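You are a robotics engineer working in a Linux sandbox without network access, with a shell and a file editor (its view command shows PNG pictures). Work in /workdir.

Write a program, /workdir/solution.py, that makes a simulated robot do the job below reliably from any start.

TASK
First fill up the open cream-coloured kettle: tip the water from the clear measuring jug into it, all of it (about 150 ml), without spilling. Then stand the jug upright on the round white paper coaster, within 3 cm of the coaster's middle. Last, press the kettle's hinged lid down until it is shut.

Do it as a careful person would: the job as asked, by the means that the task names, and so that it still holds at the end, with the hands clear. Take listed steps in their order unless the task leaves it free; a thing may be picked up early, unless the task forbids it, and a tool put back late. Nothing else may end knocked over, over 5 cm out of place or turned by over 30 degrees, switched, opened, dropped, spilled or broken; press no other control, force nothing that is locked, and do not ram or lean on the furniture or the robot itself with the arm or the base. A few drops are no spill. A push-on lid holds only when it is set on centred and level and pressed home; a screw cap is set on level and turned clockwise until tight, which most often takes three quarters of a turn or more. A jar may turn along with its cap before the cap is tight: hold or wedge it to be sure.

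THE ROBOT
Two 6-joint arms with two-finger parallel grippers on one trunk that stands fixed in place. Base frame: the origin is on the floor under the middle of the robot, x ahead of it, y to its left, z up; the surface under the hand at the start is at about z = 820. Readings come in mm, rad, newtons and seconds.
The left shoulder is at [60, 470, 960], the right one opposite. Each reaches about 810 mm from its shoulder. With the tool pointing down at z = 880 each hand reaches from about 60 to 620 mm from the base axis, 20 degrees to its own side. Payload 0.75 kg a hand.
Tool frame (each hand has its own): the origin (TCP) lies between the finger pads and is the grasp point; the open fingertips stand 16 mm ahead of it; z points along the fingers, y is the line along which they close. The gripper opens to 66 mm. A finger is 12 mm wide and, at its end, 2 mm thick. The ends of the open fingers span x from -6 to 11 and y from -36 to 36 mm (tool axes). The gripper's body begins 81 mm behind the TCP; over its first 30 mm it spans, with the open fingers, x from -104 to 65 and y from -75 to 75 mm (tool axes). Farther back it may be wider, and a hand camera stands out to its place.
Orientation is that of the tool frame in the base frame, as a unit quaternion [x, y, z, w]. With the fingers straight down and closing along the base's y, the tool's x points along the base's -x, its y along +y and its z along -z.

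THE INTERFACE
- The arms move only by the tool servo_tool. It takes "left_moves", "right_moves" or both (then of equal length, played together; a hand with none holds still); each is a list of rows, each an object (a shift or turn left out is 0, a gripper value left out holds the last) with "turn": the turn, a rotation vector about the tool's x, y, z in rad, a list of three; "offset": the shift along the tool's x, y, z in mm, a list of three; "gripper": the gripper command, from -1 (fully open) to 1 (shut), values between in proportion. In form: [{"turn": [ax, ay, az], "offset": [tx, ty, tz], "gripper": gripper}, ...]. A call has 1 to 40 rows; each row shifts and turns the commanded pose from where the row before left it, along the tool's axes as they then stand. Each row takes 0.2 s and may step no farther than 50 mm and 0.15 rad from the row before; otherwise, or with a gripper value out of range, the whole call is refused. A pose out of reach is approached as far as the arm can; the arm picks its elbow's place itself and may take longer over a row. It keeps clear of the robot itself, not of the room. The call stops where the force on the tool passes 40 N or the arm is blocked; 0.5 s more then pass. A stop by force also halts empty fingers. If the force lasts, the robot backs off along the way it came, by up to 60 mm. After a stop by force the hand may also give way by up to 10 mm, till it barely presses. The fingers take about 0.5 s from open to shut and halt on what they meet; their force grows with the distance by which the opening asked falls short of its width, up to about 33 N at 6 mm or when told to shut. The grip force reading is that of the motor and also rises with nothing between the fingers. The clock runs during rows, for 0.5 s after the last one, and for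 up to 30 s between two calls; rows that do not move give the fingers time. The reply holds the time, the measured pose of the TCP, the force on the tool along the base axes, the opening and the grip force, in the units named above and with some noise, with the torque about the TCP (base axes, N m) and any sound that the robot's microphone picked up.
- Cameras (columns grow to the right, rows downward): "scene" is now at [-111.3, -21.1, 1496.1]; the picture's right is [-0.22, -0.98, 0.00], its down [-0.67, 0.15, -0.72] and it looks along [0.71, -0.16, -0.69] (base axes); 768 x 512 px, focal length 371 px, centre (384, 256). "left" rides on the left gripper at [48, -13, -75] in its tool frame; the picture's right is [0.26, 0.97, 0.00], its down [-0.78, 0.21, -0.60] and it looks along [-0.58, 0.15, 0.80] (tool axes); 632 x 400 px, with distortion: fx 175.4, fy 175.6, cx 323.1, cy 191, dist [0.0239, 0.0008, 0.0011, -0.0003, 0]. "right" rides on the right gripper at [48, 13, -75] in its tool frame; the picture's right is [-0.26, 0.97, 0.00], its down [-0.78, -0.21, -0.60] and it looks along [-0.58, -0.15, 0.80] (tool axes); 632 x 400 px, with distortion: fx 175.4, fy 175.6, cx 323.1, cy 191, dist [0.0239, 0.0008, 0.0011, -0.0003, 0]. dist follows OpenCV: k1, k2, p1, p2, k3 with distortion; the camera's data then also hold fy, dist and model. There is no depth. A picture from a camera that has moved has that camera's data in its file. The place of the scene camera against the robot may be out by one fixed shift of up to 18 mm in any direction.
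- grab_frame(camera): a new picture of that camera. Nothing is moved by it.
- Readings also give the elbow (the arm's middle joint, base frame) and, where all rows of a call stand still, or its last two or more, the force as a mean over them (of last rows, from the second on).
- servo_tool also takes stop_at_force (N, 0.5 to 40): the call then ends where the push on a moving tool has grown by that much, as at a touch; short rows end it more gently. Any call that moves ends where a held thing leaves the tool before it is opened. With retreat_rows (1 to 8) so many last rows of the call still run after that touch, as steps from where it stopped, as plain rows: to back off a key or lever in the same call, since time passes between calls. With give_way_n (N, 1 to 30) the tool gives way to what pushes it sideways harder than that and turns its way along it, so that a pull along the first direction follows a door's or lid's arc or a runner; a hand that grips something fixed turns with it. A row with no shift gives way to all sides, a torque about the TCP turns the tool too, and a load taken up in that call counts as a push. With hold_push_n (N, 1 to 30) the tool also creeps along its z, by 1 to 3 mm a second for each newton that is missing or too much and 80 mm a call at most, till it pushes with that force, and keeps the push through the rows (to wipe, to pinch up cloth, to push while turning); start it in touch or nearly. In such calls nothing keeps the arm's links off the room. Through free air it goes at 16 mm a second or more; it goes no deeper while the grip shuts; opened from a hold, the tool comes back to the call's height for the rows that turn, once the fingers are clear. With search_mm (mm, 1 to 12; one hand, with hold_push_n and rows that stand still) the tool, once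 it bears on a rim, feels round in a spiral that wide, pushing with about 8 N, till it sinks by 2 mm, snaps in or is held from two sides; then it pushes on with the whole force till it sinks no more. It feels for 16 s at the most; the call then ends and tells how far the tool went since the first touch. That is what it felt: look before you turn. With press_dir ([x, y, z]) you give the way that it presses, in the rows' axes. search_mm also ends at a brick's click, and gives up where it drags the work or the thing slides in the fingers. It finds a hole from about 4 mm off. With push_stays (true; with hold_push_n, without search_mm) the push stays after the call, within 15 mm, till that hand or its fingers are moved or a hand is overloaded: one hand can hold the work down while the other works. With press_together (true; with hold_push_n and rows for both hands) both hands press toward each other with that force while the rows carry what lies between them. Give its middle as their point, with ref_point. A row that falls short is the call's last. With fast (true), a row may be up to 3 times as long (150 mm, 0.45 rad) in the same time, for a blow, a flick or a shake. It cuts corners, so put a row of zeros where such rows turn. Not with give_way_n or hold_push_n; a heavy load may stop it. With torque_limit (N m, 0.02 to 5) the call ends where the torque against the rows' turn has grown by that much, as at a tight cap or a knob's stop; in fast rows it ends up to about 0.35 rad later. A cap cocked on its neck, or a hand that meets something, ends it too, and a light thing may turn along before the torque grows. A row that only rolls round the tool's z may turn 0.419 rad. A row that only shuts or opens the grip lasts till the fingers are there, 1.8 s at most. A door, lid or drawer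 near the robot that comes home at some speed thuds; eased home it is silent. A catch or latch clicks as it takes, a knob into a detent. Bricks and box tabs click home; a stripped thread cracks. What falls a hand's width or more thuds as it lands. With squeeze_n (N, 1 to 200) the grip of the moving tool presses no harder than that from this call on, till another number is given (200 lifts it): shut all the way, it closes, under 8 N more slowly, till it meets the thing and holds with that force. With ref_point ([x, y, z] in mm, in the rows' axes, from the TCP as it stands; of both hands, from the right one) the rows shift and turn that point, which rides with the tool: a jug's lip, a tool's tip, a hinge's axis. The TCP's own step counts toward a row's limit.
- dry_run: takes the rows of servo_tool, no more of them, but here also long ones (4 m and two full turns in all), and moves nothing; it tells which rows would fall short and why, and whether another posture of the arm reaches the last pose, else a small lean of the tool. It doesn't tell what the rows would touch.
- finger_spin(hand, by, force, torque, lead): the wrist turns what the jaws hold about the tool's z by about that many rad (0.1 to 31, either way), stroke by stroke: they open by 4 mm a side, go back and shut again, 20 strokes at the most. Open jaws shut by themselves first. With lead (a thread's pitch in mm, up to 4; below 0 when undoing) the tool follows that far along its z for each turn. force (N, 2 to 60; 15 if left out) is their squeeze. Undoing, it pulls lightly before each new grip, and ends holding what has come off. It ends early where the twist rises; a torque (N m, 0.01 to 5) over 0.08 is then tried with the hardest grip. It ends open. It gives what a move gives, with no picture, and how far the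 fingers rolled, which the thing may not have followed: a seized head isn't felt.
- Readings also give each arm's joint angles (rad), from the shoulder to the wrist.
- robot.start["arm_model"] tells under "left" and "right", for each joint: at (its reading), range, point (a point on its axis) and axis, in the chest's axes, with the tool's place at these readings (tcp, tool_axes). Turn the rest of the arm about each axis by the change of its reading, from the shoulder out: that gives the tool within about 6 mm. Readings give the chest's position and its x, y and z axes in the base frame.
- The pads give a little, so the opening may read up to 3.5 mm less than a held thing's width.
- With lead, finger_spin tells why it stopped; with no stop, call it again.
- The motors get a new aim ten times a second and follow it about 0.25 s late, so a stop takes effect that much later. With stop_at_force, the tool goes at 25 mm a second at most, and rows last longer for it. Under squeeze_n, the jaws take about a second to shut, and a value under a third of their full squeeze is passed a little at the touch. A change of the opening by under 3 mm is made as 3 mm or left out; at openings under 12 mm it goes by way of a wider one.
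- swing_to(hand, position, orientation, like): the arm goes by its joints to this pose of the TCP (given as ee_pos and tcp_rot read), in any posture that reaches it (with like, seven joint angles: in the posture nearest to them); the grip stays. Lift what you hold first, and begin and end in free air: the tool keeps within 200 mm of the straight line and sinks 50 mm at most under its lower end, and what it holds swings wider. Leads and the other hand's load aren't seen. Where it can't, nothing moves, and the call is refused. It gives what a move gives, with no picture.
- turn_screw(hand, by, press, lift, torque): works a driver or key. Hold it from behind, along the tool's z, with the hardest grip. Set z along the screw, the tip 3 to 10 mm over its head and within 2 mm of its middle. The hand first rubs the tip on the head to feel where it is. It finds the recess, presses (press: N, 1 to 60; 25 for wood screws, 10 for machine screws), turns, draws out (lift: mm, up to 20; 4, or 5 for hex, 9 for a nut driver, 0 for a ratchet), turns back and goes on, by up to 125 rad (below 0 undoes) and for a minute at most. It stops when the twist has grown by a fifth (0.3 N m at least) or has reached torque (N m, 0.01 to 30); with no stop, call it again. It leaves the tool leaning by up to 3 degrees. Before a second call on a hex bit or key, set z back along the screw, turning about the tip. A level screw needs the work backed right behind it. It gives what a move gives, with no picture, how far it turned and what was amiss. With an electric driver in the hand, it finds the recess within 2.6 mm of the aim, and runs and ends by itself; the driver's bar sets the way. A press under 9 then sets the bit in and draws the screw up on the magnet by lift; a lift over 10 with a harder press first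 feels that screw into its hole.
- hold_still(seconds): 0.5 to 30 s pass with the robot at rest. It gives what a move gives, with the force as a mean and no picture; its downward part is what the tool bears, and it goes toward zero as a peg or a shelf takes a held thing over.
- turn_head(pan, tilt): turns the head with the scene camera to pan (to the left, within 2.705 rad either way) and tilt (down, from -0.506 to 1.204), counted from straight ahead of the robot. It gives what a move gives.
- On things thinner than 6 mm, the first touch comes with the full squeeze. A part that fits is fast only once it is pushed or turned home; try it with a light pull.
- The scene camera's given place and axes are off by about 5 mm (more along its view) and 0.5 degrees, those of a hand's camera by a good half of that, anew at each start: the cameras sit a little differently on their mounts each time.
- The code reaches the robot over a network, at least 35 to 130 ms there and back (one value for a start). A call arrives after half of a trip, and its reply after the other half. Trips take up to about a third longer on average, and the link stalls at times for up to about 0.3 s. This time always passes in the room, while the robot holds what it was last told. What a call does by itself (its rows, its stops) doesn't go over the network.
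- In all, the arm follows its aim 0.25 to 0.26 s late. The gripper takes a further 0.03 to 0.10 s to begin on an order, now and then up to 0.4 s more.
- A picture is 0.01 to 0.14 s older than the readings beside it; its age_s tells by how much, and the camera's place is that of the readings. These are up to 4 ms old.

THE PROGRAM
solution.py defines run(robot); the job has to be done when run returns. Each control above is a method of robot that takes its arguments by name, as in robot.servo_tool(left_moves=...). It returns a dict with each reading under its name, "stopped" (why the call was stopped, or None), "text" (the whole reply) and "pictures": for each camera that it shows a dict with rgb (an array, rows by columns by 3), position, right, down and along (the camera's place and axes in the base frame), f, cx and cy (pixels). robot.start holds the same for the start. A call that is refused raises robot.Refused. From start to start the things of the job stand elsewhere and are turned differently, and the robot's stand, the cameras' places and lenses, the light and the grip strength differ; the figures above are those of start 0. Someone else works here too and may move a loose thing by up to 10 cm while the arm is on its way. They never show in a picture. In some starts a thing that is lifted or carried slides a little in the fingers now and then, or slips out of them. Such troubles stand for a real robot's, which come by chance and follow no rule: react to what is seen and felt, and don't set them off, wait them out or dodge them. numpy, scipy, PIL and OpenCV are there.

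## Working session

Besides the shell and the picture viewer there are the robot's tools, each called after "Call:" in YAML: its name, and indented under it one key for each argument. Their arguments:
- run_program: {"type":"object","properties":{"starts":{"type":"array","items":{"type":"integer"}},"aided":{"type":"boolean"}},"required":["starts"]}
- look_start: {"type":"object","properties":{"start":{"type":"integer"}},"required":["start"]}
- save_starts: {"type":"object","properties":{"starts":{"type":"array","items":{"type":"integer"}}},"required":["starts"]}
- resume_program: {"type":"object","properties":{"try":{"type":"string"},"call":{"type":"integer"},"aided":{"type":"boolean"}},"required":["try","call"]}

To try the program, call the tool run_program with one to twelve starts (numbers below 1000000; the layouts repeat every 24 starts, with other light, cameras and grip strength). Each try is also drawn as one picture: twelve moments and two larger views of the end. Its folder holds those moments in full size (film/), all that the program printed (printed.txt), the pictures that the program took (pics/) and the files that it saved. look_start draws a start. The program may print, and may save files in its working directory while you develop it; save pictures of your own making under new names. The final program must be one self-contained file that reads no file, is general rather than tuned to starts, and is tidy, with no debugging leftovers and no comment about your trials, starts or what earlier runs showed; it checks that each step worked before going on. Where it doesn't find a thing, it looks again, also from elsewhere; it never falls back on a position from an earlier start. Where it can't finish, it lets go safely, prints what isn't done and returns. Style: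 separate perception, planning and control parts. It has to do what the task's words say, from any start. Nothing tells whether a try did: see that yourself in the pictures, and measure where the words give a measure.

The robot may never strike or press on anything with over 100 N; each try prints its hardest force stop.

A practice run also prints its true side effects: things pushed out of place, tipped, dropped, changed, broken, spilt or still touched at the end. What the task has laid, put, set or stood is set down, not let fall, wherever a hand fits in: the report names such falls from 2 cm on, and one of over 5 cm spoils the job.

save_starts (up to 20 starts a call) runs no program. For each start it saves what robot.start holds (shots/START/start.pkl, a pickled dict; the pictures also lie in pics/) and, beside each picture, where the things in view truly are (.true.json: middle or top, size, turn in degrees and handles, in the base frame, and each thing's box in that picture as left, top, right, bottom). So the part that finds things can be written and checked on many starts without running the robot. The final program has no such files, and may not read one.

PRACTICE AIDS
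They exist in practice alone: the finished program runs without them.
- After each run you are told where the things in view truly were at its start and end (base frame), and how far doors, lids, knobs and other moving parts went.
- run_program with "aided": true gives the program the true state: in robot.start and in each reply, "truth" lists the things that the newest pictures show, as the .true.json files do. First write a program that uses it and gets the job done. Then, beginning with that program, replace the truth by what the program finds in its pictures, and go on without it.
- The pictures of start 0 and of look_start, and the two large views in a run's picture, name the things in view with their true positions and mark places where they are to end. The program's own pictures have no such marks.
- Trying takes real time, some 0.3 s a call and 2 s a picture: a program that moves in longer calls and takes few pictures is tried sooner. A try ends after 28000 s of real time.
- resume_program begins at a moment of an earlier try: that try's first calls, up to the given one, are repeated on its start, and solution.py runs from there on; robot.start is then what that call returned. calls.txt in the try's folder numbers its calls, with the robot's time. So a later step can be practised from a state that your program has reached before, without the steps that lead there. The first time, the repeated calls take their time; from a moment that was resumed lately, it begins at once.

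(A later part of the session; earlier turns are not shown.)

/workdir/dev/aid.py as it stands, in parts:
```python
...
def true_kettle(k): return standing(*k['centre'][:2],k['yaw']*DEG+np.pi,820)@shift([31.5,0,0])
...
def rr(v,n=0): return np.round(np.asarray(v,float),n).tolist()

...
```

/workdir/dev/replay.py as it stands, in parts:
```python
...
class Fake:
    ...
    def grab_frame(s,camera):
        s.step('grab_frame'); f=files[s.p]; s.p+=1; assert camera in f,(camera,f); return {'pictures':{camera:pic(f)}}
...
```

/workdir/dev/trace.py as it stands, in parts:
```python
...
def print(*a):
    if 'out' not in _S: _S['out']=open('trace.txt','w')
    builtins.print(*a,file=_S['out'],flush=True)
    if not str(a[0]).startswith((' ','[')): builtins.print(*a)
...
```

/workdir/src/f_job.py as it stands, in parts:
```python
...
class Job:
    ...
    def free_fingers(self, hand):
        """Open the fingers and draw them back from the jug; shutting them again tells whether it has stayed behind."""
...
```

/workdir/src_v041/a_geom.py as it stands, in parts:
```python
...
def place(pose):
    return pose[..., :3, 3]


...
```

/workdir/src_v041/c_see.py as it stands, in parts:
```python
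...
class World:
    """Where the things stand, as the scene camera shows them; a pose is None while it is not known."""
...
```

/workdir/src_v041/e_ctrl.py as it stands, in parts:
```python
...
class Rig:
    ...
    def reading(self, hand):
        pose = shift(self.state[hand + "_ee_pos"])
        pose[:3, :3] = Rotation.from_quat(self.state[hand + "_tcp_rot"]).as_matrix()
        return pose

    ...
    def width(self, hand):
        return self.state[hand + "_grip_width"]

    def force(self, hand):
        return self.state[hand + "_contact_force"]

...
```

```bash
cd /workdir && cat src/e_ctrl.py && sed -n 1,260p src/d_plan.py
```

```text
# ======================================================================================
# Control
# ======================================================================================

# How far the shoulder hangs below its aim while it rises and while it sinks, in rad for each mm of reach.
RISING_LAG, SINKING_LAG = 7.5e-5, 1e-5
JOINT_SENSE = {"left": np.array([-1, 1, 1, -1, 1, -1]), "right": 1}     # the left arm's readings are mirrored
FAR_SHORT = 45.0            # an arm that ends this far from an aim out of reach has failed in its move
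LARGEST_LAG = 42.0
STRETCHED_RATE = 0.15       # rad a second, of shoulder and elbow
# How far the readings tend to be off: by each joint, by the like in like postures, and by the same shift in all.
JOINT_DOUBT = np.array([0.6, 0.3, 0.3, 2.0, 1.0, 3.0]) * DEG
LOCAL_DOUBT = np.repeat([5.0, 2 * DEG], 3)
COMMON_DOUBT = np.repeat([9.0, 0.0], 3)


class Trouble(Exception):
    """A step did not work."""


class Slipped(Trouble):
    """The jug has left the hand."""


def resample(hand, path, speed, spin):
    """Poses 0.2 s apart along a path, starting and ending gently.

    A stretched arm goes slowly, or the friction of its joints would read as a blow."""
    steps = untwist(inverse(path[:-1]) @ path[1:])
    q, _, span = posture(hand, path)
    stretch = np.clip((np.maximum(span[:-1], span[1:]) - 480) / 70, 0, 1)
    seconds = np.maximum.reduce([norm(steps[:, :3]) / speed, norm(steps[:, 3:]) / spin,
                                 stretch * np.abs(np.diff(q[:, 1:3], axis=0)).max(1) / STRETCHED_RATE])
    effort = np.r_[0, np.cumsum(seconds + 1e-6)]
    count = int(np.ceil(effort[-1] / 0.2)) + 2
    pace = np.minimum(np.minimum(np.arange(1, count + 1), np.arange(count, 0, -1)), 3)
    at = np.interp(np.cumsum(pace) / pace.sum() * effort[-1], effort, np.arange(len(path)))
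    index = np.minimum(at.astype(int), len(path) - 2)
    return path[index] @ twist(steps[index] * (at - index)[:, None])


def likely_error(hand, sightings, q):
    """The error of the tool's reading in the posture q, by Gaussian regression on (posture, error) pairs."""
    def effects(posture_now):
        tool = tool_pose(hand, posture_now)
        return np.transpose([gap_between(tool, bent) for bent in tool_pose(hand, posture_now + np.diag(JOINT_DOUBT))])

    def covariance(a, b):
        return effects(a) @ effects(b).T + np.diag(LOCAL_DOUBT ** 2 * np.exp(-norm(a - b) / 1.2) + COMMON_DOUBT ** 2)

    postures, errors = zip(*sightings)
    among = np.block([[covariance(a, b) for b in postures] for a in postures])
    noise = np.diag(np.tile(0.3 * LOCAL_DOUBT, len(postures)) ** 2)
    return np.hstack([covariance(q, b) for b in postures]) @ np.linalg.solve(among + noise, np.concatenate(errors))


class Rig:
    """The robot's arms, head and cameras.

    A soft arm trails its aim (the lag), and its tool lies somewhat off its reading (the error, which pictures tell)."""

    def __init__(self, robot):
        self.robot, self.state = robot, robot.start
        self.aim = {hand: self.reading(hand) for hand in HANDS}
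        self.home = dict(self.aim)
        self.error = {hand: np.zeros(6) for hand in HANDS}
        self.sightings = {hand: [] for hand in HANDS}
        self.clicks = 0

    def reading(self, hand):
        pose = shift(self.state[hand + "_ee_pos"])
        pose[:3, :3] = Rotation.from_quat(self.state[hand + "_tcp_rot"]).as_matrix()
        return pose

    def tool(self, hand):
        return nudged(self.reading(hand), self.error[hand])

    def believe(self, hand, tool):
        self.error[hand], q = gap_between(self.reading(hand), tool), posture(hand, self.reading(hand))[0]
        self.sightings[hand] = [pair for pair in self.sightings[hand] if norm(pair[0] - q) > 0.4] + [(q, self.error[hand])]

    def lag(self, hand):
        return gap_between(self.reading(hand), self.aim[hand])

    def width(self, hand):
        return self.state[hand + "_grip_width"]

    def force(self, hand):
        return self.state[hand + "_contact_force"]

    def picture(self, camera):
        return self.robot.grab_frame(camera=camera)["pictures"][camera]

    def wait(self, seconds):
        self.state = self.robot.hold_still(seconds=seconds)

    def turn_head(self, pan, tilt):
        self.state = self.robot.turn_head(pan=pan, tilt=tilt)

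    def move(self, hand, aim, control, arguments):
        """Call a control that moves one arm toward an aim. Returns whether it was in reach."""
        try:
            self.state = control(**arguments)
        except self.robot.Refused as why:
            raise Trouble(f"a move of the {hand} arm was refused: {why}")
        self.clicks += "click" in self.state["text"]
        in_reach = "out of reach" not in self.state["text"]
        self.aim[hand] = aim if in_reach and not self.state["stopped"] else self.reading(hand)
        if self.state["stopped"]:
            raise (Slipped if "left the tool" in self.state["stopped"] else Trouble)(self.state["stopped"])
        return in_reach

    def tangled(self, hand):
        """Whether the arm has got into another posture than the one that is planned with, or its elbow is straight."""
        joints = np.delete(self.state[hand + "_joint angles"], 2) * JOINT_SENSE[hand]
        return joints[2] < ELBOW_CRANK + 0.15 or np.abs(wrap(joints - posture(hand, self.reading(hand))[0])).max() > 0.5

    def aim_lost(self, hand):
        """Whether an arm in free air is too far from its aim for a mere lag; the robot then follows another."""
        return norm(self.lag(hand)[:3]) > LARGEST_LAG

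    def swing_home(self, hand):
        start = self.robot.start
        self.move(hand, self.home[hand], self.robot.swing_to,
                  {"hand": hand, "position": start[hand + "_ee_pos"], "orientation": start[hand + "_tcp_rot"],
                   "like": start[hand + "_joint angles"]})

    def play(self, hand, aims, opening=None):
        """Send aims, one a row; raises Trouble where the arm is stopped or falls far short."""
        for first in range(0, len(aims), 40):
            part = aims[first:first + 40]
            steps = untwist(inverse(np.concatenate([self.aim[hand][None], part[:-1]])) @ part)
            rows = [{"offset": step[:3].tolist(), "turn": step[3:].tolist()} for step in steps]
            if opening is not None:
                rows[0]["gripper"] = float(np.clip(1 - opening / 33, -1, 1))
            if not self.move(hand, part[-1], self.robot.servo_tool, {hand + "_moves": rows}):
                if apart(self.reading(hand), aims[-1]) > FAR_SHORT:
                    raise Trouble(f"the {hand} arm does not get to where it is sent")
                return

    def follow(self, hand, path, speed, spin, fine=True, opening=None):
        """Lead the tool from where it is along the path.

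        The aims allow for the shoulder's friction. A fine move keeps the lag and the error that the arm has now;
        on any other they fade to what is to be expected at the end."""
        path = np.concatenate([self.tool(hand)[None], np.reshape(path, (-1, 4, 4))])
        poses = np.concatenate([path[:1], resample(hand, path, speed, spin), path[-1:]])
        error = self.error[hand]
        if self.sightings[hand] and not fine:
            self.error[hand] = likely_error(hand, self.sightings[hand], posture(hand, path[-1])[0])
        poses = nudged(poses, -np.linspace(error, self.error[hand], len(poses)))
        shoulder = posture(hand, poses)[0][:, 1]
        now = posture(hand, self.aim[hand])[0][1] - shoulder[0]
        leads = [now, now]
        for change, reach in zip(np.diff(shoulder), norm((place(poses[1:]) - SHOULDER[hand])[:, :2])):
            rising, sinking = -RISING_LAG * reach, -SINKING_LAG * reach
            if fine:
                rising, sinking = min(rising, now), max(sinking, min(now, 0.005))
            leads.append(leads[-1] if abs(change) < 3e-4 else rising if change < 0 else sinking)
        rest = gap_between(about_shoulder(hand, poses[0], now), self.aim[hand])
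        share = np.linspace(1, fine, len(poses))[1:, None]
        aims = about_shoulder(hand, poses[1:], np.convolve(leads, np.ones(3) / 3, "valid"))
        self.play(hand, within_reach(hand, nudged(aims, share * rest)), opening)

    def miss(self, hand, goal):
        return apart(self.tool(hand), goal)

    def reach(self, hand, goal, within, tries=3):
        """Move straight to a goal near by, correcting the aim until the tool is there."""
        for _ in range(tries):
            if self.miss(hand, goal) > within:
                self.follow(hand, goal, 60, 0.3)

    def step_down(self, hand, by):
        """Lower the aim, so that the tool sinks or presses harder. Returns how far it sank."""
        before = place(self.reading(hand))[2]
        self.play(hand, blend(self.aim[hand], shift(-by * UP) @ self.aim[hand], 2))
        return before - place(self.reading(hand))[2]

    def set_fingers(self, hand, opening):
        self.play(hand, np.array([self.aim[hand]] * 4), opening)


# ======================================================================================
# Planning: the arm
# ======================================================================================

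HANDS = ("left", "right")
SHOULDER = {"left": np.array([60.0, 470.0, 960.0]), "right": np.array([60.0, -470.0, 960.0])}
UPPER_ARM, FOREARM, HAND, ELBOW_CRANK = 305.8, 300.0, 200.0, 0.196
JOINT_LOW = np.array([-3.05, -1.81, 0.03, -3.05, -1.83, -3.05])
JOINT_HIGH = np.array([3.05, 1.22, 3.10, 3.05, 2.19, 3.05])
LONGEST_SPAN = 597.0        # from shoulder to wrist; a straighter elbow may lock
WRIST_TO_TOOL = shift([HAND, 0, 0]) @ turn(1, np.pi / 2)

# Balls (x, y, z, radius) that cover the hand, in the tool frame, and points that cover the jug.
FINGER_BALLS = np.array([(0, side * y, z, r) for side in (-1, 1)
                         for y, z, r in ((19, 10, 7), (24, -15, 12), (30, -45, 20))], float)
BODY_BALLS = np.array([(x, y, -93, 17) for x in (-17, 17) for y in (-60, -30, 0, 30, 60)]
                      + [(-80, 0, -108, 30), (-48, 0, -115, 20), (50, 13, -85, 17), (50, -13, -85, 17),
                         (0, 0, -130, 38), (0, 0, -165, 38), (0, 0, -200, 42)], float)
JUG_POINTS = np.concatenate([wall_points(JUG, np.arange(n) * 2 * np.pi / n, np.full(n, z))
                             for z, n in ((0, 10), (45, 10), (90, 10), (120, 12), (JUG.height, 20))])


def other(hand):
    return HANDS[hand == "left"]


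def tool_pose(hand, q):
    """Forward kinematics; q is waist, shoulder, elbow, forearm roll, wrist pitch and tool roll."""
    waist, shoulder, elbow, roll, pitch, spin = np.moveaxis(q, -1, 0)
    return (shift(SHOULDER[hand]) @ turn(2, waist) @ turn(1, shoulder + ELBOW_CRANK - np.pi / 2)
            @ shift([UPPER_ARM, 0, 0]) @ turn(1, elbow - ELBOW_CRANK) @ shift([FOREARM, 0, 0])
            @ turn(0, roll) @ turn(1, pitch) @ turn(0, spin) @ WRIST_TO_TOOL)


def wrist_from_shoulder(hand, tool):
    return place(tool) - HAND * tool[..., :3, 2] - SHOULDER[hand]


def within_reach(hand, tools):
    """Tool poses, drawn toward the shoulder where they lie too far from it."""
    outward = wrist_from_shoulder(hand, tools)
    return shift(-unit(outward) * np.maximum(norm(outward) - LONGEST_SPAN, 0)[..., None]) @ tools


def posture(hand, tool):
    """Inverse kinematics, elbow up: the joint angles, the elbow's place and the shoulder-to-wrist span."""
    v = wrist_from_shoulder(hand, tool)
    span = norm(v)
    bend = np.arccos(np.clip((span ** 2 - UPPER_ARM ** 2 - FOREARM ** 2) / (2 * UPPER_ARM * FOREARM), -1, 1))
    waist = np.arctan2(v[..., 1], v[..., 0])
    slope = (np.arctan2(np.hypot(v[..., 0], v[..., 1]), v[..., 2])
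             - np.arctan2(FOREARM * np.sin(bend), UPPER_ARM + FOREARM * np.cos(bend)))
    m = turn(1, np.pi / 2 - slope - bend) @ turn(2, -waist) @ tool @ inverse(WRIST_TO_TOOL)
    q = np.stack([waist, slope - ELBOW_CRANK, bend + ELBOW_CRANK, np.arctan2(m[..., 1, 0], -m[..., 2, 0]),
                  np.arccos(np.clip(m[..., 0, 0], -1, 1)), np.arctan2(m[..., 0, 1], m[..., 0, 2])], -1)
    elbow = SHOULDER[hand] + UPPER_ARM * (np.sin(slope)[..., None] * toward(waist) + np.cos(slope)[..., None] * UP)
    return q, elbow, span


def about_shoulder(hand, tools, angles):
    """Tool poses after the shoulder has been lowered by these angles."""
    axes = toward(posture(hand, tools)[0][..., 0] + np.pi / 2) * np.asarray(angles)[..., None]
    return shift(SHOULDER[hand]) @ twist(np.concatenate([0 * axes, axes], -1)) @ shift(-SHOULDER[hand]) @ tools


def joint_room(hand, tool, loaded=False):
    """Room is a margin on a common scale: 1 and more is easy, below 0 is impossible.

    With the wrist straight, or right over the shoulder, the arm could flip into another posture."""
    q, _, span = posture(hand, tool)
    to_limit = np.minimum(q - JOINT_LOW, JOINT_HIGH - q).min(-1)
    outreach = norm(wrist_from_shoulder(hand, tool)[..., :2])
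    return np.minimum.reduce([(LONGEST_SPAN - span) / (45 if loaded else 22), (to_limit - 0.05) / 0.2,
                              (q[..., 4] - 0.2) / 0.25, (outreach - 70) / 45])


def gap_room(gap):
    return (gap - 3) / 22


def arm_balls(hand, tool):
    """Middles and radii of balls that cover the fingers, the hand and the forearm, in that order."""
    balls = np.concatenate([FINGER_BALLS, BODY_BALLS])
    wrist = SHOULDER[hand] + wrist_from_shoulder(hand, tool)
    share = np.array([0.15, 0.3, 0.45, 0.6, 0.8, 1.0])[:, None]
    forearm = wrist[..., None, :] + share * (posture(hand, tool)[1] - wrist)[..., None, :]
    return np.concatenate([apply(tool, balls[:, :3]), forearm], -2), np.r_[balls[:, 3], np.full(len(share), 42.0)]


def from_balls(points, middles, radii):
    gap = np.inf
    for middle, radius in zip(middles, radii):
        gap = np.minimum(gap, norm(points - middle) - radius)
    return gap


class Space:
    """What one arm has to keep clear of: kettle, mugs, counter, trunk, and any poses of the jug and of the other arm."""

    def __init__(self, hand, world, jugs=(), other_tools=()):
        self.hand, self.world, self.jugs = hand, world, jugs
        self.kettle, self.opening, self.mugs = world.kettle, world.opening, world.mugs
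        self.other_arms = [arm_balls(other(hand), tool) for tool in other_tools]

    def from_things(self, points):
        local = apply(inverse(self.kettle), points)
        gaps = [from_kettle_body(local), from_lid(local, self.opening)]
        gaps += [from_jug(apply(inverse(jug), points)) for jug in self.jugs]
        gaps += [from_wall(points - mug, MUG) for mug in self.mugs]
        gaps += [from_balls(points, middles[1::3], radii[1::3] + 45) for middles, radii in self.other_arms]
        return np.minimum.reduce(gaps)

    def room(self, tool, held=None, gripping=None, care=1.0):
        """Room at tool poses; held is the tool's pose in the jug it carries, gripping the jug it is taking.

        With more care, the same room takes wider gaps."""
        balls, radii = arm_balls(self.hand, tool)
        trunk = np.hypot(balls[..., 0] + 120, balls[..., 1]) - 90
        gap = np.minimum.reduce([self.from_things(balls), balls[..., 2] - COUNTER - 8, trunk]) - radii
        if gripping is not None:
            n = len(FINGER_BALLS)
            to_jug = from_jug(apply(inverse(gripping), balls[..., n:, :])) - radii[n:] + 18
            gap[..., n:] = np.minimum(gap[..., n:], to_jug)
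        gap = gap.min(-1)
        if held is not None:
            points = apply(tool @ inverse(held), JUG_POINTS)
            gap = np.minimum(gap, np.minimum(self.from_things(points), points[..., 2] - COUNTER).min(-1))
        return np.minimum(joint_room(self.hand, tool), gap_room(gap / care))

    def search_path(self, start, end, spread, to_tool, held=None, bounds=None):
        """Bend the straight way from start to end until it has room. Returns the tool's path and its least room."""
        rng = np.random.default_rng(0)
        middle = np.array([start + (end - start) / 3, start + (end - start) * 2 / 3])
        spread = np.array([spread, spread], float)
        best = middle
        for _ in range(6):
            controls = middle + spread * rng.normal(size=(70, 2, len(start))) * rng.uniform(0.2, 1.2, (70, 1, 1))
            controls[0] = best
            if bounds is not None:
                controls = np.clip(controls, *bounds)
            paths = to_tool(bezier(start, controls, end))
            room = self.room(paths, held, care=1.6)
            strides = np.abs(np.diff(posture(self.hand, paths)[0], axis=1))
            smooth = (0.9 - strides.max(-1)) / 0.3
            room[:, 1:] = np.minimum(room[:, 1:], smooth)
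            length = norm(np.diff(place(paths), axis=1)).sum(1) + 60 * strides.sum((1, 2))
            wanted = np.minimum(1.4, np.minimum(room[0, 0], room[0, -1]) + 4 * np.sin(np.linspace(0, np.pi, room.shape[1])))
            short = np.maximum(wanted - room, 0)
            order = np.argsort((short ** 2).sum(1) + 5 * short.max(1) + length / 400)
            best, middle = controls[order[0]], controls[order[:7]].mean(0)
            spread = 0.5 * spread + 0.6 * controls[order[:7]].std(0)
            if short[order[0]].max() < 0.15:
                break
        path = paths[order[0]]
        return path, min(self.room(path[2:-1], held).min(), smooth[order[0]].min())

    def free_path(self, start, end):
        """A way for the empty hand, planned in the joints."""
        a, b = posture(self.hand, start)[0], posture(self.hand, end)[0]
        return self.search_path(a, b, [0.3, 0.5, 0.4, 0.3, 0.4, 0.2], lambda q: tool_pose(self.hand, q))

    def carry_path(self, held, start, end):
        """A way for the held jug between two of its poses that never tips it farther than it is at one of them."""
        pivot = shift(place(held))
        a, b = (np.r_[place(jug @ pivot), jug_angles(jug)] for jug in (start, end))
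        bounds = (np.array([-np.inf, -np.inf, min(a[2], b[2]), -np.inf, -0.1, -0.35]),
                  np.array([np.inf, np.inf, np.inf, np.inf, max(a[4], b[4], 0.1), 0.35]))

        def to_tool(v):
            return shift(v[..., :3]) @ turn(2, v[..., 3]) @ turn(1, v[..., 4]) @ turn(0, v[..., 5]) @ inverse(pivot) @ held

        swing = wrap(b[3] - a[3])
        found = []
        for swing in [swing] + [swing - 2 * np.pi * np.sign(swing)] * int(abs(swing) > 2.3):
            b[3] = a[3] + swing
            found.append(self.search_path(a, b, [110, 110, 130, 0.4, 0.3, 0.12], to_tool, held, bounds))
        return max(found, key=lambda path_and_room: path_and_room[1])


def jug_angles(jug):
    """Heading, tip toward the spout and sideways roll; good for any tip."""
    side = jug[:3, 1]
    yaw, roll = np.arctan2(-side[0], side[1]), np.arcsin(side[2])
    rest = turn(2, -yaw) @ jug @ turn(0, -roll)
    tip = np.arctan2(rest[0, 2], rest[0, 0])
    return yaw, tip, np.arctan2(*(turn(1, -tip) @ turn(2, -yaw) @ jug)[[2, 1], 1])


def bezier(start, controls, end, count=20):
    t = np.linspace(0, 1, count)[:, None]
    return ((1 - t) ** 3 * start + 3 * t * (1 - t) ** 2 * controls[:, None, 0]
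            + 3 * t ** 2 * (1 - t) * controls[:, None, 1] + t ** 3 * end)


# ======================================================================================
# Planning: grips, pour and hand-overs
# ======================================================================================

Grip = namedtuple("Grip", "pose on_handle cost")       # pose: the tool in the jug's frame
Pour = namedtuple("Pour", "azimuth lip margin")        # lip: its place in the kettle's frame
Move = namedtuple("Move", "hand grip target")          # take the jug and stand it at target

APPROACH, LIFT = 65.0, 40.0
POUR_START, POUR_END = 45 * DEG, 103 * DEG
STREAM_SPEED, STREAM_RADIUS = 300.0, 8.0
HAND_OVER_COST, EXTRA_MOVE_COST, FAILURE_COST, HOPELESS = 0.15, 0.4, 0.15, -3.0

# The handle is taken from its side; with the hand rolled over, its camera shows less of the jug.
HANDLE_GRIPS = [Grip(shift([HANDLE_X, 0, 101 - dip / 6]) @ pointing(side * np.pi / 2, dip * DEG, roll)
                     @ shift([0, 0, 5]), True, cost + roll / 20)
                for side in (-1, 1) for roll in (0, np.pi) for dip, cost in ((2, 0.1), (12, 0), (25, 0.05), (40, 0.25))]
RIM_GRIPS = [Grip(turn(2, at * DEG) @ shift([JUG.top - 2, 0, JUG.height - 14]) @ turn(1, 4 * DEG)
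                  @ pointing(-np.pi / 2, (90 + slant) * DEG, roll), False, 0.5 + abs(slant) / 200)
             for at in (-130, -95, -60, 60, 95, 130) for slant in (-30, 0, 30) for roll in (0, np.pi)]


def grip_poses(grips):
    return np.array([grip.pose for grip in grips])


def set_down_lean(grip):
    """How to lean a jug that has turned in the fingers, so that the hand is level and clears the counter."""
    along = grip.pose[:3, 2]
    return twist(np.r_[0, 0, 0, unit(np.cross(UP, along)) * max(np.arcsin(along[2]), 0)])


def take_room(space, jugs, grips):
    """Room for taking (or leaving) standing jugs with each of the grips: jugs x grips."""
    jugs = jugs[..., None, None, :, :]
    tools = jugs @ grip_poses(grips)[:, None] @ shift(vec(0, 0, [0, -APPROACH / 2, -APPROACH]))
    lifted = shift(LIFT * UP) @ tools[..., 0, :, :]
    return np.minimum(space.room(tools, gripping=jugs).min(-1), joint_room(space.hand, lifted, loaded=True))


def plan_stand_off(space, jug, grip):
    """A tool pose short of the grip, from which the hand's camera shows the whole jug."""
    back, up = np.array(list(itertools.product((125, 105, 85, APPROACH), (0, 30, 60)))).T
    tools = shift(up[:, None] * UP) @ jug @ grip.pose @ shift(vec(0, 0, -back))
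    return tools[(np.minimum(space.room(tools), 1.2) + back / 150 - up / 300).argmax()]


def plan_way_out(space, tool, grip):
    """Two poses by which open fingers leave the jug. They first sink, or the handle's arch may catch on one of them."""
    sinks = np.array([18, 12, 6, 0] if grip.on_handle else [0])
    ways = shift(-sinks[:, None, None] * UP) @ tool @ shift(vec(0, 0, [0, -APPROACH]))
    return ways[(np.minimum(space.room(ways).min(-1), 0.4) + sinks / 60).argmax()]


def pour_poses(kettle, azimuth, lip, tips):
    """The jug's poses at these tips; its lip starts higher, so that its belly clears the kettle's rim."""
    rise = np.interp(tips, [45 * DEG, 62 * DEG, 80 * DEG], [30, 12, 0])
    rise = np.maximum(rise - np.maximum(lip[..., None, 2] - KETTLE.height - 40, 0), 0)
    lips = apply(kettle, lip[..., None, :] + rise[..., None] * UP)
    return shift(lips) @ turn(2, azimuth) @ turn(1, tips) @ shift(-JUG_LIP)


POUR_TIPS = np.array([POUR_START, 60 * DEG, 75 * DEG, 90 * DEG, POUR_END])
```

```bash
cd /workdir && cat dev/aid.py dev/trace.py dev/modes.py dev/inject.py; ls runs | tail -20; ls dev
```

```text
import pickle
class Spy:
    """Records every call, for offline work."""
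    def __init__(s,robot):
        s.r=robot; s.start=robot.start; s.Refused=robot.Refused; s.log=[('start','',{},robot.start)]; s.tag=''
    def __getattr__(s,n):
        def f(**k):
            d=getattr(s.r,n)(**k); s.log.append((n,s.tag,k,d))
            if 'clock' in d:
                extra=[l for l in d['text'].split('\n') if not l.startswith(('left_','right_','chest','head','clock','left joints','right joints'))]
                if extra or d['stopped']: print('     NOTE',len(s.log)-1,d['stopped'],extra)
            return d
        return f
    def truth(s,name,fresh=False):
        for n,t,k,d in s.log[::-1]:
            for x in (d.get('truth') or []):
                if x['name']==name: return x
            if fresh and d.get('truth'): return None
    def save(s): pickle.dump(s.log,open('log.pkl','wb'))
def true_kettle(k): return standing(*k['centre'][:2],k['yaw']*DEG+np.pi,820)@shift([31.5,0,0])
def true_jug(j,guess=None):
    c,h=np.array(j['centre']),np.array(j['handles'][0])
    if guess is None: return standing(c[0],c[1],j['yaw']*DEG+np.pi,c[2]-72.5)@shift([11.5,0,0])
    from scipy.optimize import least_squares
    def P(v): return nudged(guess,np.r_[0,0,0,v])
    def f(v):
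        R=P(v)[:3,:3]
        yaw=np.arctan2(-R[1,0],-R[0,0])
        return np.r_[R@[-80,0,7.5]-(h-c),(np.arccos(R[2,2])/DEG-j['tilt'])*1.5,wrap(yaw-j['yaw']*DEG)/DEG*np.hypot(R[0,0],R[1,0])*1.5,v*3]
    J=P(least_squares(f,np.zeros(3)).x); J[:3,3]=c-J[:3,:3]@[-11.5,0,72.5]; return J
def rr(v,n=0): return np.round(np.asarray(v,float),n).tolist()

def lean(pose):
    return np.arccos(np.clip(pose[..., 2, 2], -1, 1))




# ---- development tracing (not part of the final program)
_run=run; _S={}
import builtins
def print(*a):
    if 'out' not in _S: _S['out']=open('trace.txt','w')
    builtins.print(*a,file=_S['out'],flush=True)
    if not str(a[0]).startswith((' ','[')): builtins.print(*a)
_vi=View.__init__
def _vinit(self,picture):
    _vi(self,picture)
    self.src=next(((i,c) for i in range(len(_S['spy'].log)-1,-1,-1) for c,p in (_S['spy'].log[i][3].get('pictures') or {}).items() if p is picture),None)
View.__init__=_vinit
def _pv(v): return (v.src,v.pose.copy(),np.packbits(v.clear))
def _d6(v): return rr(np.asarray(v)*[1,1,1,57.3,57.3,57.3],1)
def _wrap(cls,name,before=None,after=None):
    f=getattr(cls,name)
    def g(self,*a,**k):
        if before: before(self,*a,**k)
        r=f(self,*a,**k)
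        if after: after(self,r,*a,**k)
        return r
    setattr(cls,name,g)
def _n(): return len(_S['spy'].log)-1
def _pose(P): return None if P is None else rr(np.r_[place(P)[:2],heading(P)/DEG])
for _m in ('fetch_jug','fill_kettle','stand_jug_on_coaster','shut_lid','reach_for_jug','take','put','touch_down','steer_in','post_observer','press_lid','clear_hands','give_up','look_for_coaster','pour','put_aside','lift_off','carry','travel','withdraw'):
    def _b(self,*a,_m=_m,**k):
        ex=''
        if _m!='travel': _S['spy'].tag=_m
        if _m=='take': ex=a[0]+' g%s'%[i for i,g in enumerate(HANDLE_GRIPS+RIM_GRIPS) if g is a[1]]
        if _m=='put': ex=_pose(a[0])
        if _m=='pour': ex=(rr(wrap(a[0].azimuth-heading(self.world.kettle))/DEG),rr(a[0].lip),rr(a[0].margin))
        if _m=='travel':
            if self.rig.miss(a[0],a[1])<25: return
            ex=(a[0],rr(place(a[1])),rr(a[1][:3,2],2))
        print(f'[{_n()} t{self.rig.state["clock"]}] {_m}',ex)
    if hasattr(Job,_m): _wrap(Job,_m,_b)
def _af(self,r,hand,path,*a,**k):
    goal=np.reshape(path,(-1,4,4))[-1]
    print(f'      {_n()} follow {hand} err',_d6(gap_between(goal,self.tool(hand))),'lag',rr(self.lag(hand)[:3]),'F',rr(self.state[hand+'_contact_force']),'w',self.width(hand))
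_wrap(Rig,'follow',None,_af)
def _ap(self,r,hand,aims,*a,**k):
    if len(aims)<=4 and _S['spy'].tag in('touch_down','press_lid','withdraw','steer_in','take'): print(f'      {_n()} play {hand} z {place(self.tool(hand))[2]:.1f} lag',rr(self.lag(hand)[:3]),'F',rr(self.state[hand+'_contact_force']),'w',self.width(hand))
_wrap(Rig,'play',None,_ap)
_locate=locate
def locate(views,looks,pose,pivot,doubt,solids=(),landmarks=()):
    _S['depth']=_S.get('depth',0)+1; f=_locate(views,looks,pose,pivot,doubt,solids,landmarks); _S['depth']-=1
    if _S['depth']: return f
    p=inverse(pose)@shift(pivot)
    w=_S['job'].world
    _S.setdefault('fits',[]).append(dict(n=_n(),tag=_S['spy'].tag,views=[_pv(v) for v in views],what='jug' if looks is JUG_LOOKS else 'kettle',pose=pose,pivot=pivot,doubt=doubt,solids=len(solids),kettle=w.kettle,opening=w.opening,found=f.pose,q=f.quality))
    print(f'      {_n()} locate {"jug" if looks is JUG_LOOKS else "kettle"} x{len(views)} q{f.quality:.2f}',_d6(gap_between(pose@p,f.pose@p)))
    return f
_sd=seen_drop
def seen_drop(*a):
    r=_sd(*a); print('      seen_drop %.1f'%r); _truth(_S['job']); return r
_lr=lid_raised
def lid_raised(v,k):
    q=_lr(v,k); print('      lid_raised %.2f'%q); return q
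def _truth(self,*a,**k):
    spy=_S['spy']; j=spy.truth('measuring jug')
    if j is None or self.holder is None: return
    Jb=self.held_jug(); Jt=true_jug(j,Jb); Kt=true_kettle(spy.truth('kettle')); K=self.world.kettle
    if spy.tag in('pour','carry','travel','post_observer') and lean(Jb)>0.5:
        lb,lt=(apply(inverse(k)@J,JUG_LIP[None])[0] for k,J in((K,Jb),(Kt,Jt)))
        print('        TRUE lip',rr(lt),'believed',rr(lb),'tip',rr(lean(Jt)/DEG),rr(lean(Jb)/DEG))
    else: print('        TRUE jug-belief',_d6(gap_between(Jb,Jt)),'z',rr(place(Jt)[2]-820,1),'tilt',rr(lean(Jt)/DEG))
_wrap(Job,'watch_held_jug',None,_truth)
def _cg(self,r):
    print('        grip',_d6(untwist(self.grip.pose)*[1,1,1,0,0,0])[:3],'w',self.rig.width(self.holder)); _truth(self)
_wrap(Job,'check_grip',None,_cg)
def _up(self,r,*a,**k):
    spy=_S['spy']; out=''
    if spy.truth('kettle'):
        c=spy.truth('right coaster'); out=('TRUE',_pose(true_kettle(spy.truth('kettle'))),_pose(true_jug(spy.truth('measuring jug'))),c and rr(c['top'][:2]))
    print(f'    {_n()} world K',_pose(self.kettle),'J',_pose(self.jug),'C',_pose(self.coaster),'CHANGED' if r else '',*out)
def _bu(self,view,held_jug=None,*a,**k):
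    _S.setdefault('fits',[]).append(dict(n=_n(),tag=_S['spy'].tag,what='world',views=[_pv(view)],held=held_jug,state={k:v for k,v in self.__dict__.items() if k!='failed_moves'}))
_wrap(World,'update',_bu,_up)
_wrap(Job,'__init__',lambda self,*a:_S.update(job=self))
def run(robot):
    _S['spy']=spy=Spy(robot)
    try: _run(spy)
    finally:
        spy.save(); pickle.dump(_S.get('fits'),open('fits.pkl','wb'))
import collections
MODES=collections.defaultdict(lambda:('none',),{0:('deaf',99),1:('deaf',34),2:('liftslide',16,1),3:('liftslide',25,1),5:('liftslide',33,2)})


# ---- development fault injection (not part of the final program)
_KETTLES={(475,-147):0,(489,-226):1,(377,-82):2,(377,-73):3,(407,-145):4,(390,-161):5,(373,-79):6,(516,-170):7,(447,-123):8,(342,-118):9,(493,-148):10,(306,-190):11,(543,-237):12,(473,-65):13,(355,-161):14,(374,-128):15,(416,-77):16,(394,-77):17,(358,-115):18,(456,-77):19,(386,-123):20,(419,-171):21,(403,-117):22,(390,-128):23}
def _mode():
    if 'mode' not in _S:
        c=[t for t in _S['spy'].start['truth'] if t['name']=='kettle'][0]['centre']
        _S['mode']=MODES[min(_KETTLES.items(),key=lambda kv:np.hypot(kv[0][0]-c[0],kv[0][1]-c[1]))[1]]; print('INJECT',_S['mode'])
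    return _S['mode']
def _once(*names):
    if _mode()[0] in names and not _S.get('fired'):
        _S['fired']=1; print('  injected now'); return _mode()
def _fake(P,m): return shift([m[1],m[2],0])@P@turn(2,m[3]*DEG)
def _pre(name,modes,what):
    f=globals()[name]
    def g(first,*a):
        w=_S['job'].world; m=_once(*modes)
        if m: setattr(w,what(m),_fake(getattr(w,what(m)),m)); 
        if m and isinstance(first,Space): first.kettle=w.kettle
        return f(first,*a)
    globals()[name]=g
_pre('plan_pour',('jug','kettle0'),lambda m:m[0].rstrip('0'))
_pre('choose_pour',('kettle1',),lambda m:'kettle')
_pre('plan_lid',('kettle2',),lambda m:'kettle')
_pre('plan_onto_coaster',('coaster',),lambda m:'coaster')
_pre('plan_to_coaster',('coaster2','jug2'),lambda m:m[0].rstrip('2'))
_uc=World.update_coaster
def _uc2(self,view,jug):
    if _mode()[0]=='nocoaster' and view.dist is None and self.coaster is None: return
    _uc(self,view,jug)
World.update_coaster=_uc2
def _loosen(job,width,rows):
    h=job.holder; g=lambda w:{'gripper':float(np.clip(1-w/33,-1,1))}
    job.rig.state=job.rig.robot.servo_tool(**{h+'_moves':[g(width)]*rows+[g(0)]*4})
def _bc(self,path):
    full=not _S.get('poured')
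    m=_once('slide_full' if full else 'slide_empty')
    if m: _loosen(self,self.rig.width(self.holder)+m[1],m[2])
_wrap(Job,'carry',_bc)
_wrap(Job,'pour',None,lambda *a:_S.update(poured=1))
def _at(self,r,hand,grip):
    if _once('drop'):
        rig=self.rig; rig.set_fingers(hand,30); rig.follow(hand,rig.tool(hand)@shift([0,0,-45]),60,0.3); rig.set_fingers(hand,0)
        raise Trouble('stopped: something')
_wrap(Job,'take',None,_at)
_wp=Job.watch_pour
def _wp2(self,*a):
    _S['wp']=_S.get('wp',0)+1
    if _mode()[0]=='pourstop' and _S['wp']==_mode()[1]+2 and _once('pourstop'):
        self.rig.aim[self.holder]=self.rig.reading(self.holder); self.rig.set_fingers(self.holder,0)
        raise Trouble('stopped: pretend')
    _wp(self,*a)
Job.watch_pour=_wp2
_cp=choose_pour
def choose_pour(*a): return None if _once('nopour') else _cp(*a)

_jr=joint_room
def joint_room(hand,tool,loaded=False):
    if 'spy' not in _S or _mode()[0]!='tangle': return _jr(hand,tool,loaded)
    q, _, span = posture(hand, tool)
    to_limit = np.minimum(q - JOINT_LOW, JOINT_HIGH - q).min(-1)
    return np.minimum.reduce([(597 - span) / (45 if loaded else 22), (to_limit - 0.05) / 0.2, (q[..., 4] - 0.2) / 0.25])
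_ppv=plan_pour_vantage
def plan_pour_vantage(space,*a):
    if _mode()[0]!='tangle': return _ppv(space,*a)
    return _TANGLE
_TANGLE=shift([183.4, -359.2, 1073.2]); _TANGLE[:3,:3]=Rotation.from_quat([-0.599, 0.645, 0.011, 0.475]).as_matrix(); _TANGLE=shift([-3,3,-10])@_TANGLE


_reach=Rig.reach
def _reach2(self,hand,goal,within,tries=3):
    if _S['spy'].tag=='lift_off':
        _S['lifts']=_S.get('lifts',0)+1
        if _mode()[0]=='liftslide' and _S['lifts']==_mode()[2] and _once('liftslide'):
            self.set_fingers(hand,self.width(hand)+14); self.follow(hand,shift(_mode()[1]*UP)@self.tool(hand),60,0.3); self.set_fingers(hand,0)
            self.follow(hand,goal,60,0.3)
    _reach(self,hand,goal,within,tries)
Rig.reach=_reach2

_mv=Rig.move
def _mv2(self,*a):
    try: return _mv(self,*a)
    finally:
        if _mode()[0]=='deaf':
            self.clicks=0; globals()['HARD_PRESS']=_mode()[1]
Rig.move=_mv2
_sh=Rig.swing_home
def _sh2(self,hand): print('SWING HOME',hand); _sh(self,hand)
Rig.swing_home=_sh2
041_start367
041_start368
041_start369
041_start370
041_start371
042_start372
042_start373
042_start374
042_start375
042_start376
042_start377
042_start378
042_start379
042_start380
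042_start381
042_start382
042_start383
043_start373
044_start373
045_start373
aid.py
b1.py
b2.py
bench.py
c1.py
c2.py
crop.py
d321.py
e1.py
e2.py
e3.py
e4.py
e5.py
e6.py
e7.py
feas.py
fitv.py
g1.py
g2.py
g3.py
g4.py
g5.py
g6.py
g7.py
geo.py
handfits.pkl
inject.py
j1.pkl
j1.py
j2.py
j3.py
j323.py
j4.py
jug.png
jug.txt
jug2.png
k1.py
k10.py
k11.py
k12.py
k2.py
k3.py
k4.py
k5.py
k5_0.txt
k5_1.txt
k6.py
k7.py
k8.py
k9.py
kettle.png
kettle.txt
kettle14.png
kettle17.png
kettle2.png
kin.py
l1.py
l2.py
lagj.py
ld.py
lidsp.py
m1.png
m1.py
m2.png
m2.py
m3.png
m4.png
mc.py
modes.py
mont.py
o0.txt
o1.txt
o2.txt
p1.py
p2.py
p3.py
p4.py
p5.py
p6.py
p7.py
q1.py
q2.py
q3.py
q4.py
q5.py
r1.py
r2.py
r3.py
r321.py
r4.py
refs0.pkl
refs1.pkl
replay.py
s1.py
s2.pkl
s2.py
s3.py
s4.py
s5.py
s6.py
s7.py
s8.py
s9.py
show.py
solution_v030.py
solution_v041.py
spans.py
st.py
summ.py
t1.py
t2.py
t3.py
t4.py
trace.py
v1.py
vis.py
wd.py
xlib.py
```

```bash
cd /workdir && ls runs/045_start373 && grep -h " w [0-9]" runs/*/trace.txt | awk '{w=$NF; if (w<6) print w}' | sort -n | uniq -c | head -60; echo; grep -l " w 0.7$" runs/*/trace.txt | head; grep -h -B3 -A1 " w 0.7$" runs/*/trace.txt | head -60
```

```text
calls.txt
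film
film.png
pics
printed.txt
solution.py
    954 0.0
     17 0.7
      6 0.8
      2 1.3
      2 1.5
      4 1.6
      2 1.7
      5 2.0
      8 2.1
     12 2.2
      5 2.3
     13 2.4
     33 2.5
     20 2.6
      4 2.7
      1 2.8
     31 2.9
     15 3.0
     26 3.1
     24 3.2
     51 3.3
     43 3.4
     26 3.5
      5 3.6
     26 3.7
     10 3.8
     37 3.9
     30 4.0
     48 4.1
     41 4.2
     34 4.3
     25 4.4
     35 4.5
     47 4.6
      7 4.7
     98 4.8
     76 4.9
     59 5.0
    102 5.1
    167 5.2
    177 5.3
    195 5.4
    145 5.5
    139 5.6
     93 5.7
     73 5.8
    259 5.9

runs/018_start2402/trace.txt
runs/018_start2416/trace.txt
      42 locate jug x2 q0.48 [1.3, -0.9, 0.5, 0.1, 0.8, -0.6]
        TRUE jug-belief [2.0, -13.6, -1.1, -0.9, 1.0, 0.8] z 294.3 tilt 79.0
     NOTE 43 None ['stops so far: 1, the hardest at 40 N']
      43 follow left err [1.4, -0.1, 1.6, -0.2, 0.2, 0.5] lag [-3.0, -2.0, 1.0] F [-13.0, 19.0, -11.0] w 0.7
      44 locate jug x1 q0.43 [1.7, 0.9, 0.7, -0.2, 0.6, -0.8]
        grip [-98.6, -23.4, 98.2] w 0.7
        TRUE jug-belief [3.1, -16.4, -2.8, -1.4, 0.4, 1.1] z 326.6 tilt 91.0
--
      46 locate jug x2 q0.51 [1.4, -2.2, -1.1, 0.9, -1.1, 0.8]
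        TRUE jug-belief [1.9, -13.7, -0.7, -2.3, 1.5, 0.7] z 326.6 tilt 91.0
     NOTE 47 None ['stops so far: 1, the hardest at 40 N']
      47 follow left err [-0.4, 0.2, -1.4, 0.0, -0.1, -0.2] lag [-2.0, -2.0, 2.0] F [-16.0, 21.0, -12.0] w 0.7
     NOTE 48 None ['stops so far: 1, the hardest at 40 N']
--
      50 locate jug x2 q0.48 [-3.4, -0.4, -0.5, 0.2, 0.7, 0.1]
        TRUE jug-belief [7.1, -17.3, -2.6, -2.1, 0.5, 3.7] z 352.9 tilt 104.0
     NOTE 51 None ['stops so far: 1, the hardest at 40 N']
      51 follow left err [-1.9, 2.3, 14.1, -1.1, -0.1, -0.3] lag [-5.0, 6.0, 16.0] F [8.0, -17.0, 0.0] w 0.7
[51 t97.3] travel ('right', [300.0, -470.0, 1158.0], [-0.01, 0.0, -1.0])
--
      52 follow right err [-3.6, 1.4, 1.5, 0.1, -0.5, 0.6] lag [2.0, -1.0, 0.0] F [-11.0, 1.0, -13.0] w 65.9
Done: fill the kettle
      53 locate jug x1 q0.45 [-0.4, -1.3, -1.0, 0.0, -0.5, 0.4]
        grip [-99.2, -22.0, 99.0] w 0.7
        TRUE jug-belief [-2.4, -10.4, -1.6, -2.7, 1.0, 1.4] z 228.5 tilt 45.0
--
[54 t102.3] put [477.0, 238.0, -10.0]
[54 t102.3] carry 
     NOTE 55 None ['stops so far: 1, the hardest at 40 N']
      55 follow left err [-2.8, -1.2, 1.5, -0.8, 1.2, -0.0] lag [3.0, 1.0, 3.0] F [-11.0, 0.0, 2.0] w 0.7
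      56 locate jug x1 q0.49 [-1.9, 0.2, 2.4, 0.9, 0.1, -2.6]
        grip [-97.2, -21.8, 96.7] w 0.7
        TRUE jug-belief [-11.6, -2.9, -7.4, -2.5, 1.9, 0.2] z 49.2 tilt 4.0
--
      57 locate jug x1 q0.52 [-6.5, 12.8, -7.3, 3.4, 0.8, 0.6]
        TRUE jug-belief [-2.3, -12.4, -0.3, 0.1, -0.4, -0.9] z 49.2 tilt 4.0
     NOTE 58 None ['stops so far: 1, the hardest at 40 N']
      58 follow left err [0.5, -0.3, -2.3, 0.3, 0.3, 0.0] lag [2.0, 2.0, 2.0] F [-11.0, 3.0, 5.0] w 0.7
      59 locate jug x1 q0.52 [-1.0, 0.7, -1.6, 0.2, 0.3, -0.3]
        TRUE jug-belief [-1.2, -12.9, -0.2, 0.5, -0.5, -0.7] z 27.4 tilt 1.0
[59 t112.0] touch_down 
     NOTE 60 None ['stops so far: 1, the hardest at 40 N']
      60 follow left err [-0.5, -0.1, -1.0, 0.1, -0.1, -0.1] lag [3.0, 2.0, 2.0] F [-10.0, 2.0, 6.0] w 0.7
     NOTE 61 None ['stops so far: 1, the hardest at 40 N']
      61 play left z 918.0 lag [3.0, 2.0, 0.0] F [-10.0, 2.0, 7.0] w 0.7
     NOTE 62 None ['stops so far: 1, the hardest at 40 N']
      62 play left z 916.9 lag [2.0, 2.0, -4.0] F [-11.0, 3.0, 13.0] w 0.7
[62 t116.5] withdraw 
--
[49 t78.8] put_aside 
[49 t78.8] put [298.0, 162.0, 105.0]
[49 t78.8] carry 
      50 follow right err [-1.8, -0.9, -4.1, -1.3, -0.3, 0.4] lag [2.0, 1.0, 15.0] F [-2.0, -8.0, 0.0] w 0.7
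      51 locate jug x1 q0.57 [-6.4, -5.0, 3.1, -1.2, 3.7, 1.3]
        grip [-92.0, -25.1, 89.4] w 0.7
        TRUE jug-belief [0.5, 5.2, -10.6, -0.4, 0.7, -10.8] z 42.4 tilt 5.0
    52 world K [418.0, -112.0, -83.0] J None C [625.0, 277.0, 0.0]  TRUE [420.0, -108.0, -83.0] [288.0, 158.0, 96.0] [624.0, 272.0]
      52 locate jug x1 q0.49 [-7.3, 6.9, -1.8, 0.6, 1.5, -2.4]
        TRUE jug-belief [9.9, -2.6, -8.9, -1.1, -0.8, -8.4] z 42.4 tilt 5.0
      53 follow right err [0.9, -0.9, -3.0, -0.4, 0.4, -0.5] lag [1.0, 2.0, 10.0] F [-4.0, -17.0, 4.0] w 0.7
```

```bash
cd /workdir && cat runs/045_start373/printed.txt | head -40; cat runs/044_start373/printed.txt | head -40; cat solution.py | head -60
```

```text
[([396.0, 172.0, 896.0], 4, -75.0, [[416.0, 95.0, 908.0]])]
[412.0, 109.6, 944.2] [-0.202, 0.733, 0.162, 0.629] 29.8 [1.7, 3.5, -9.1] [1.196, 0.73, 0.0, 1.436, -1.36, 1.6, 2.199]
[([415.0, 190.0, 896.0], 3, -55.0, [[460.0, 124.0, 907.0]])]
[467.5, 135.8, 933.9] [-0.205, 0.73, 0.158, 0.632] 29.4 [0.9, 1.7, 0.8] [1.072, 0.752, 0.0, 1.442, -1.436, 1.497, 2.217]
def run(robot):
    s=robot.start
    r=robot.grab_frame(camera="scene")
    print([ (t['centre'],t.get('tilt'),t['yaw'],t.get('handles')) for t in r['truth'] if 'jug' in t['name']])
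    print(s.get('left_ee_pos'),s.get('left_tcp_rot'),s.get('left_grip_width'),s.get('left_contact_force'),s.get('left_joint angles'))
```

```bash
cd /workdir && sed -n 1,60p runs/042_start373/calls.txt | cut -c1-160 && grep -n "class World" -A45 src/c_see.py | head -90
```

```text
1 0.1 s grab_frame
2 8.2 s servo_tool
3 8.4 s grab_frame
4 9.3 s grab_frame
5 22.4 s servo_tool
6 22.4 s grab_frame
7 24.3 s servo_tool
8 24.4 s grab_frame
9 27.1 s servo_tool
10 27.2 s grab_frame
11 29.0 s servo_tool
12 31.1 s servo_tool
13 32.5 s servo_tool
14 34.1 s servo_tool
15 34.2 s grab_frame
16 34.5 s grab_frame
17 37.0 s servo_tool
18 37.1 s grab_frame
19 37.8 s grab_frame
20 41.0 s servo_tool
21 41.1 s grab_frame
22 41.4 s grab_frame
23 43.7 s servo_tool
24 43.8 s grab_frame
25 46.1 s servo_tool
26 47.1 s servo_tool
27 49.6 s servo_tool
28 52.0 s servo_tool
29 58.5 s servo_tool
30 58.6 s grab_frame
31 60.5 s turn_head
32 60.6 s grab_frame
33 62.8 s turn_head
34 62.9 s grab_frame
35 64.9 s turn_head
36 65.0 s grab_frame
37 65.7 s grab_frame
38 67.6 s turn_head
39 67.7 s grab_frame
40 69.9 s turn_head
41 70.0 s grab_frame
42 72.0 s turn_head
43 72.2 s grab_frame
44 72.9 s grab_frame
45 74.8 s turn_head
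46 74.9 s grab_frame
47 77.0 s turn_head
48 77.2 s grab_frame
49 79.0 s turn_head
50 79.1 s grab_frame
51 79.8 s grab_frame
52 81.7 s turn_head
53 81.8 s grab_frame
54 84.0 s turn_head
55 84.1 s grab_frame
56 86.1 s turn_head
57 86.2 s grab_frame
58 86.8 s grab_frame
59 88.8 s turn_head
60 89.0 s grab_frame
494:class World:
495-    """Where the things stand, as the scene camera shows them; a pose is None while it is not known."""
496-
497-    def __init__(self):
498-        self.kettle = self.jug = self.coaster = self.spots = None
499-        self.mugs, self.failed_moves, self.failed_pours, self.tried_pushes = [], [], [], []
500-        self.opening = LID_OPEN
501-        self.all_in_view = False
502-
503-    def kettle_solid(self):
504-        return [] if self.kettle is None else [solid(kettle_looks(self.opening).opaque, self.kettle)]
505-
506-    def update(self, view, held_jug=None):
507-        """Follow the things in a view of the scene camera. Returns whether one of them has moved."""
508-        before = self.kettle, self.jug, self.coaster
509-        in_front = [] if held_jug is None else [solid(from_jug, held_jug)]
510-        kettle = track(view, kettle_looks(self.opening), self.kettle, in_front)
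511-        if kettle is not None:
512-            self.kettle = kettle
513-        if held_jug is None:
514-            self.jug = track(view, JUG_LOOKS, self.jug, self.kettle_solid())
515-        jug = self.jug if held_jug is None else held_jug
516-        self.all_in_view = kettle is not None and jug is not None
517-        if self.all_in_view:
518-            self.update_coaster(view, jug)
519-        return any(moved(*pair) for pair in zip(before, (self.kettle, self.jug, self.coaster)))
520-
521-    def update_coaster(self, view, jug):
522-        bare = bare_counter(view, place(self.kettle) + [0, 120, 0])
523-        self.coaster = track_coaster(view, bare, self.coaster, self.kettle_solid() + [solid(from_jug, jug)])
524-
525-    def chart_counter(self, view):
526-        """Note where the counter is free, and where mugs stand."""
527-        self.spots = free_spots(view, bare_counter(view, place(self.jug) - [0, 120, 0]), self.jug, self.coaster)
528-        seen = search_mugs(view, self.kettle_solid() + [solid(from_jug, self.jug)])
529-        self.mugs = seen + [mug for mug in self.mugs if all(norm(mug - other_mug) > 110 for other_mug in seen)]
```

```bash
cd /workdir && cat src/[a-z]_*.py dev/aid.py > solution.py && cat >> solution.py <<'EOF'

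def run(robot):
    job = Job.__new__(Job)
    job.rig, job.world = Rig(robot), World()
    def show(tag):
        r = robot.grab_frame(camera="scene")
        print(tag, [(t['centre'], t.get('tilt'), t['yaw']) for t in r['truth'] if 'jug' in t['name']], rr(place(job.rig.reading('left'))), job.rig.width('left'), job.rig.force('left'))
        return r
    r = show('before')
    job.world.kettle = true_kettle([t for t in r['truth'] if t['name']=='kettle'][0])
    job.grip = HANDLE_GRIPS[0]
    f = job.rig.play
    def play(*a, **k):
        f(*a, **k); show('   play')
    job.rig.play = play
    job.free_fingers('left')
    show('after')
EOF
python3 -m py_compile solution.py
```

```text
(no output)
```

Call:
resume_program:
  try: "042_start373"
  call: 26
  aided: true

```text
start 373: the program ran to its end; ended at 56 s after 10 calls; force stops 0; side effects: something was spilt; picture: runs/046_start373/film.png
truly, at the start (base frame, mm): measuring jug middle [447.0, 196.0, 892.0], turned -90.0 degrees; kettle middle [473.0, -65.0, 918.0], turned 98.0 degrees; kettle lid middle [469.0, -43.0, 1076.0], turned to 81.8 degrees (shut 0.0, open 82.0); cleaning cloth middle [497.0, 448.0, 823.0], its own corners [[387.0, 563.0, 823.0], [381.0, 345.0, 823.0], [601.0, 338.0, 823.0], [607.0, 556.0, 823.0]], 100% lying open; make-up mirror arm middle [582.0, 732.0, 1380.0], turned to 60.0 degrees (shut 0.0, open 60.0)
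truly, at the end (base frame, mm): measuring jug middle [415.0, 194.0, 892.0], turned -55.0 degrees; kettle middle [473.0, -65.0, 918.0], turned 98.0 degrees; kettle lid middle [469.0, -43.0, 1076.0], turned to 81.8 degrees (shut 0.0, open 82.0); kettle switch middle [565.0, -28.0, 842.0], turned to 0.0 degrees (shut 0.0, open 14.0); paper coaster middle [611.0, 250.0, 820.0], turned -132.0 degrees; cleaning cloth middle [497.0, 448.0, 823.0], its own corners [[387.0, 563.0, 823.0], [381.0, 345.0, 823.0], [601.0, 338.0, 823.0], [607.0, 556.0, 823.0]], 100% lying open; mug middle [820.0, 182.0, 867.0], turned -90.0 degrees
truly, parts that move: kettle lid turns from 0 (shut) to 82 (open) degrees: 81.8 at the start, 81.8 to 81.8 on the way, 81.8 at the end; make-up mirror arm turns from 0 (shut) to 60 (open) degrees: 60 at the start, 60 to 60 on the way, 60 at the end; kettle switch turns from 0 (shut) to 14 (open) degrees: 0 at the start, 0 to 0 on the way, 0 at the end; top linen drawer slides from 0 (shut) to 360 (open) mm: 0 at the start, 0 to 0 on the way, 0 at the end
before [([417.0, 192.0, 901.0], 11, -61.0)] [468.0, 136.0, 934.0] 5.8 [1.8, -4.0, 6.1]
   play [([415.0, 190.0, 896.0], 3, -55.0)] [468.0, 136.0, 934.0] 29.4 [0.4, 0.3, 0.8]
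   play [([415.0, 194.0, 892.0], 0, -55.0)] [468.0, 136.0, 914.0] 29.4 [-1.8, 1.6, 4.3]
   play [([415.0, 194.0, 892.0], 0, -55.0)] [413.0, 107.0, 921.0] 29.4 [-5.4, 14.6, 3.6]
   play [([415.0, 194.0, 892.0], 0, -55.0)] [413.0, 107.0, 921.0] 0.0 [-3.8, 13.5, 2.3]
after [([415.0, 194.0, 892.0], 0, -55.0)] [413.0, 107.0, 921.0] 0.0 [-3.8, 13.5, 2.3]
```

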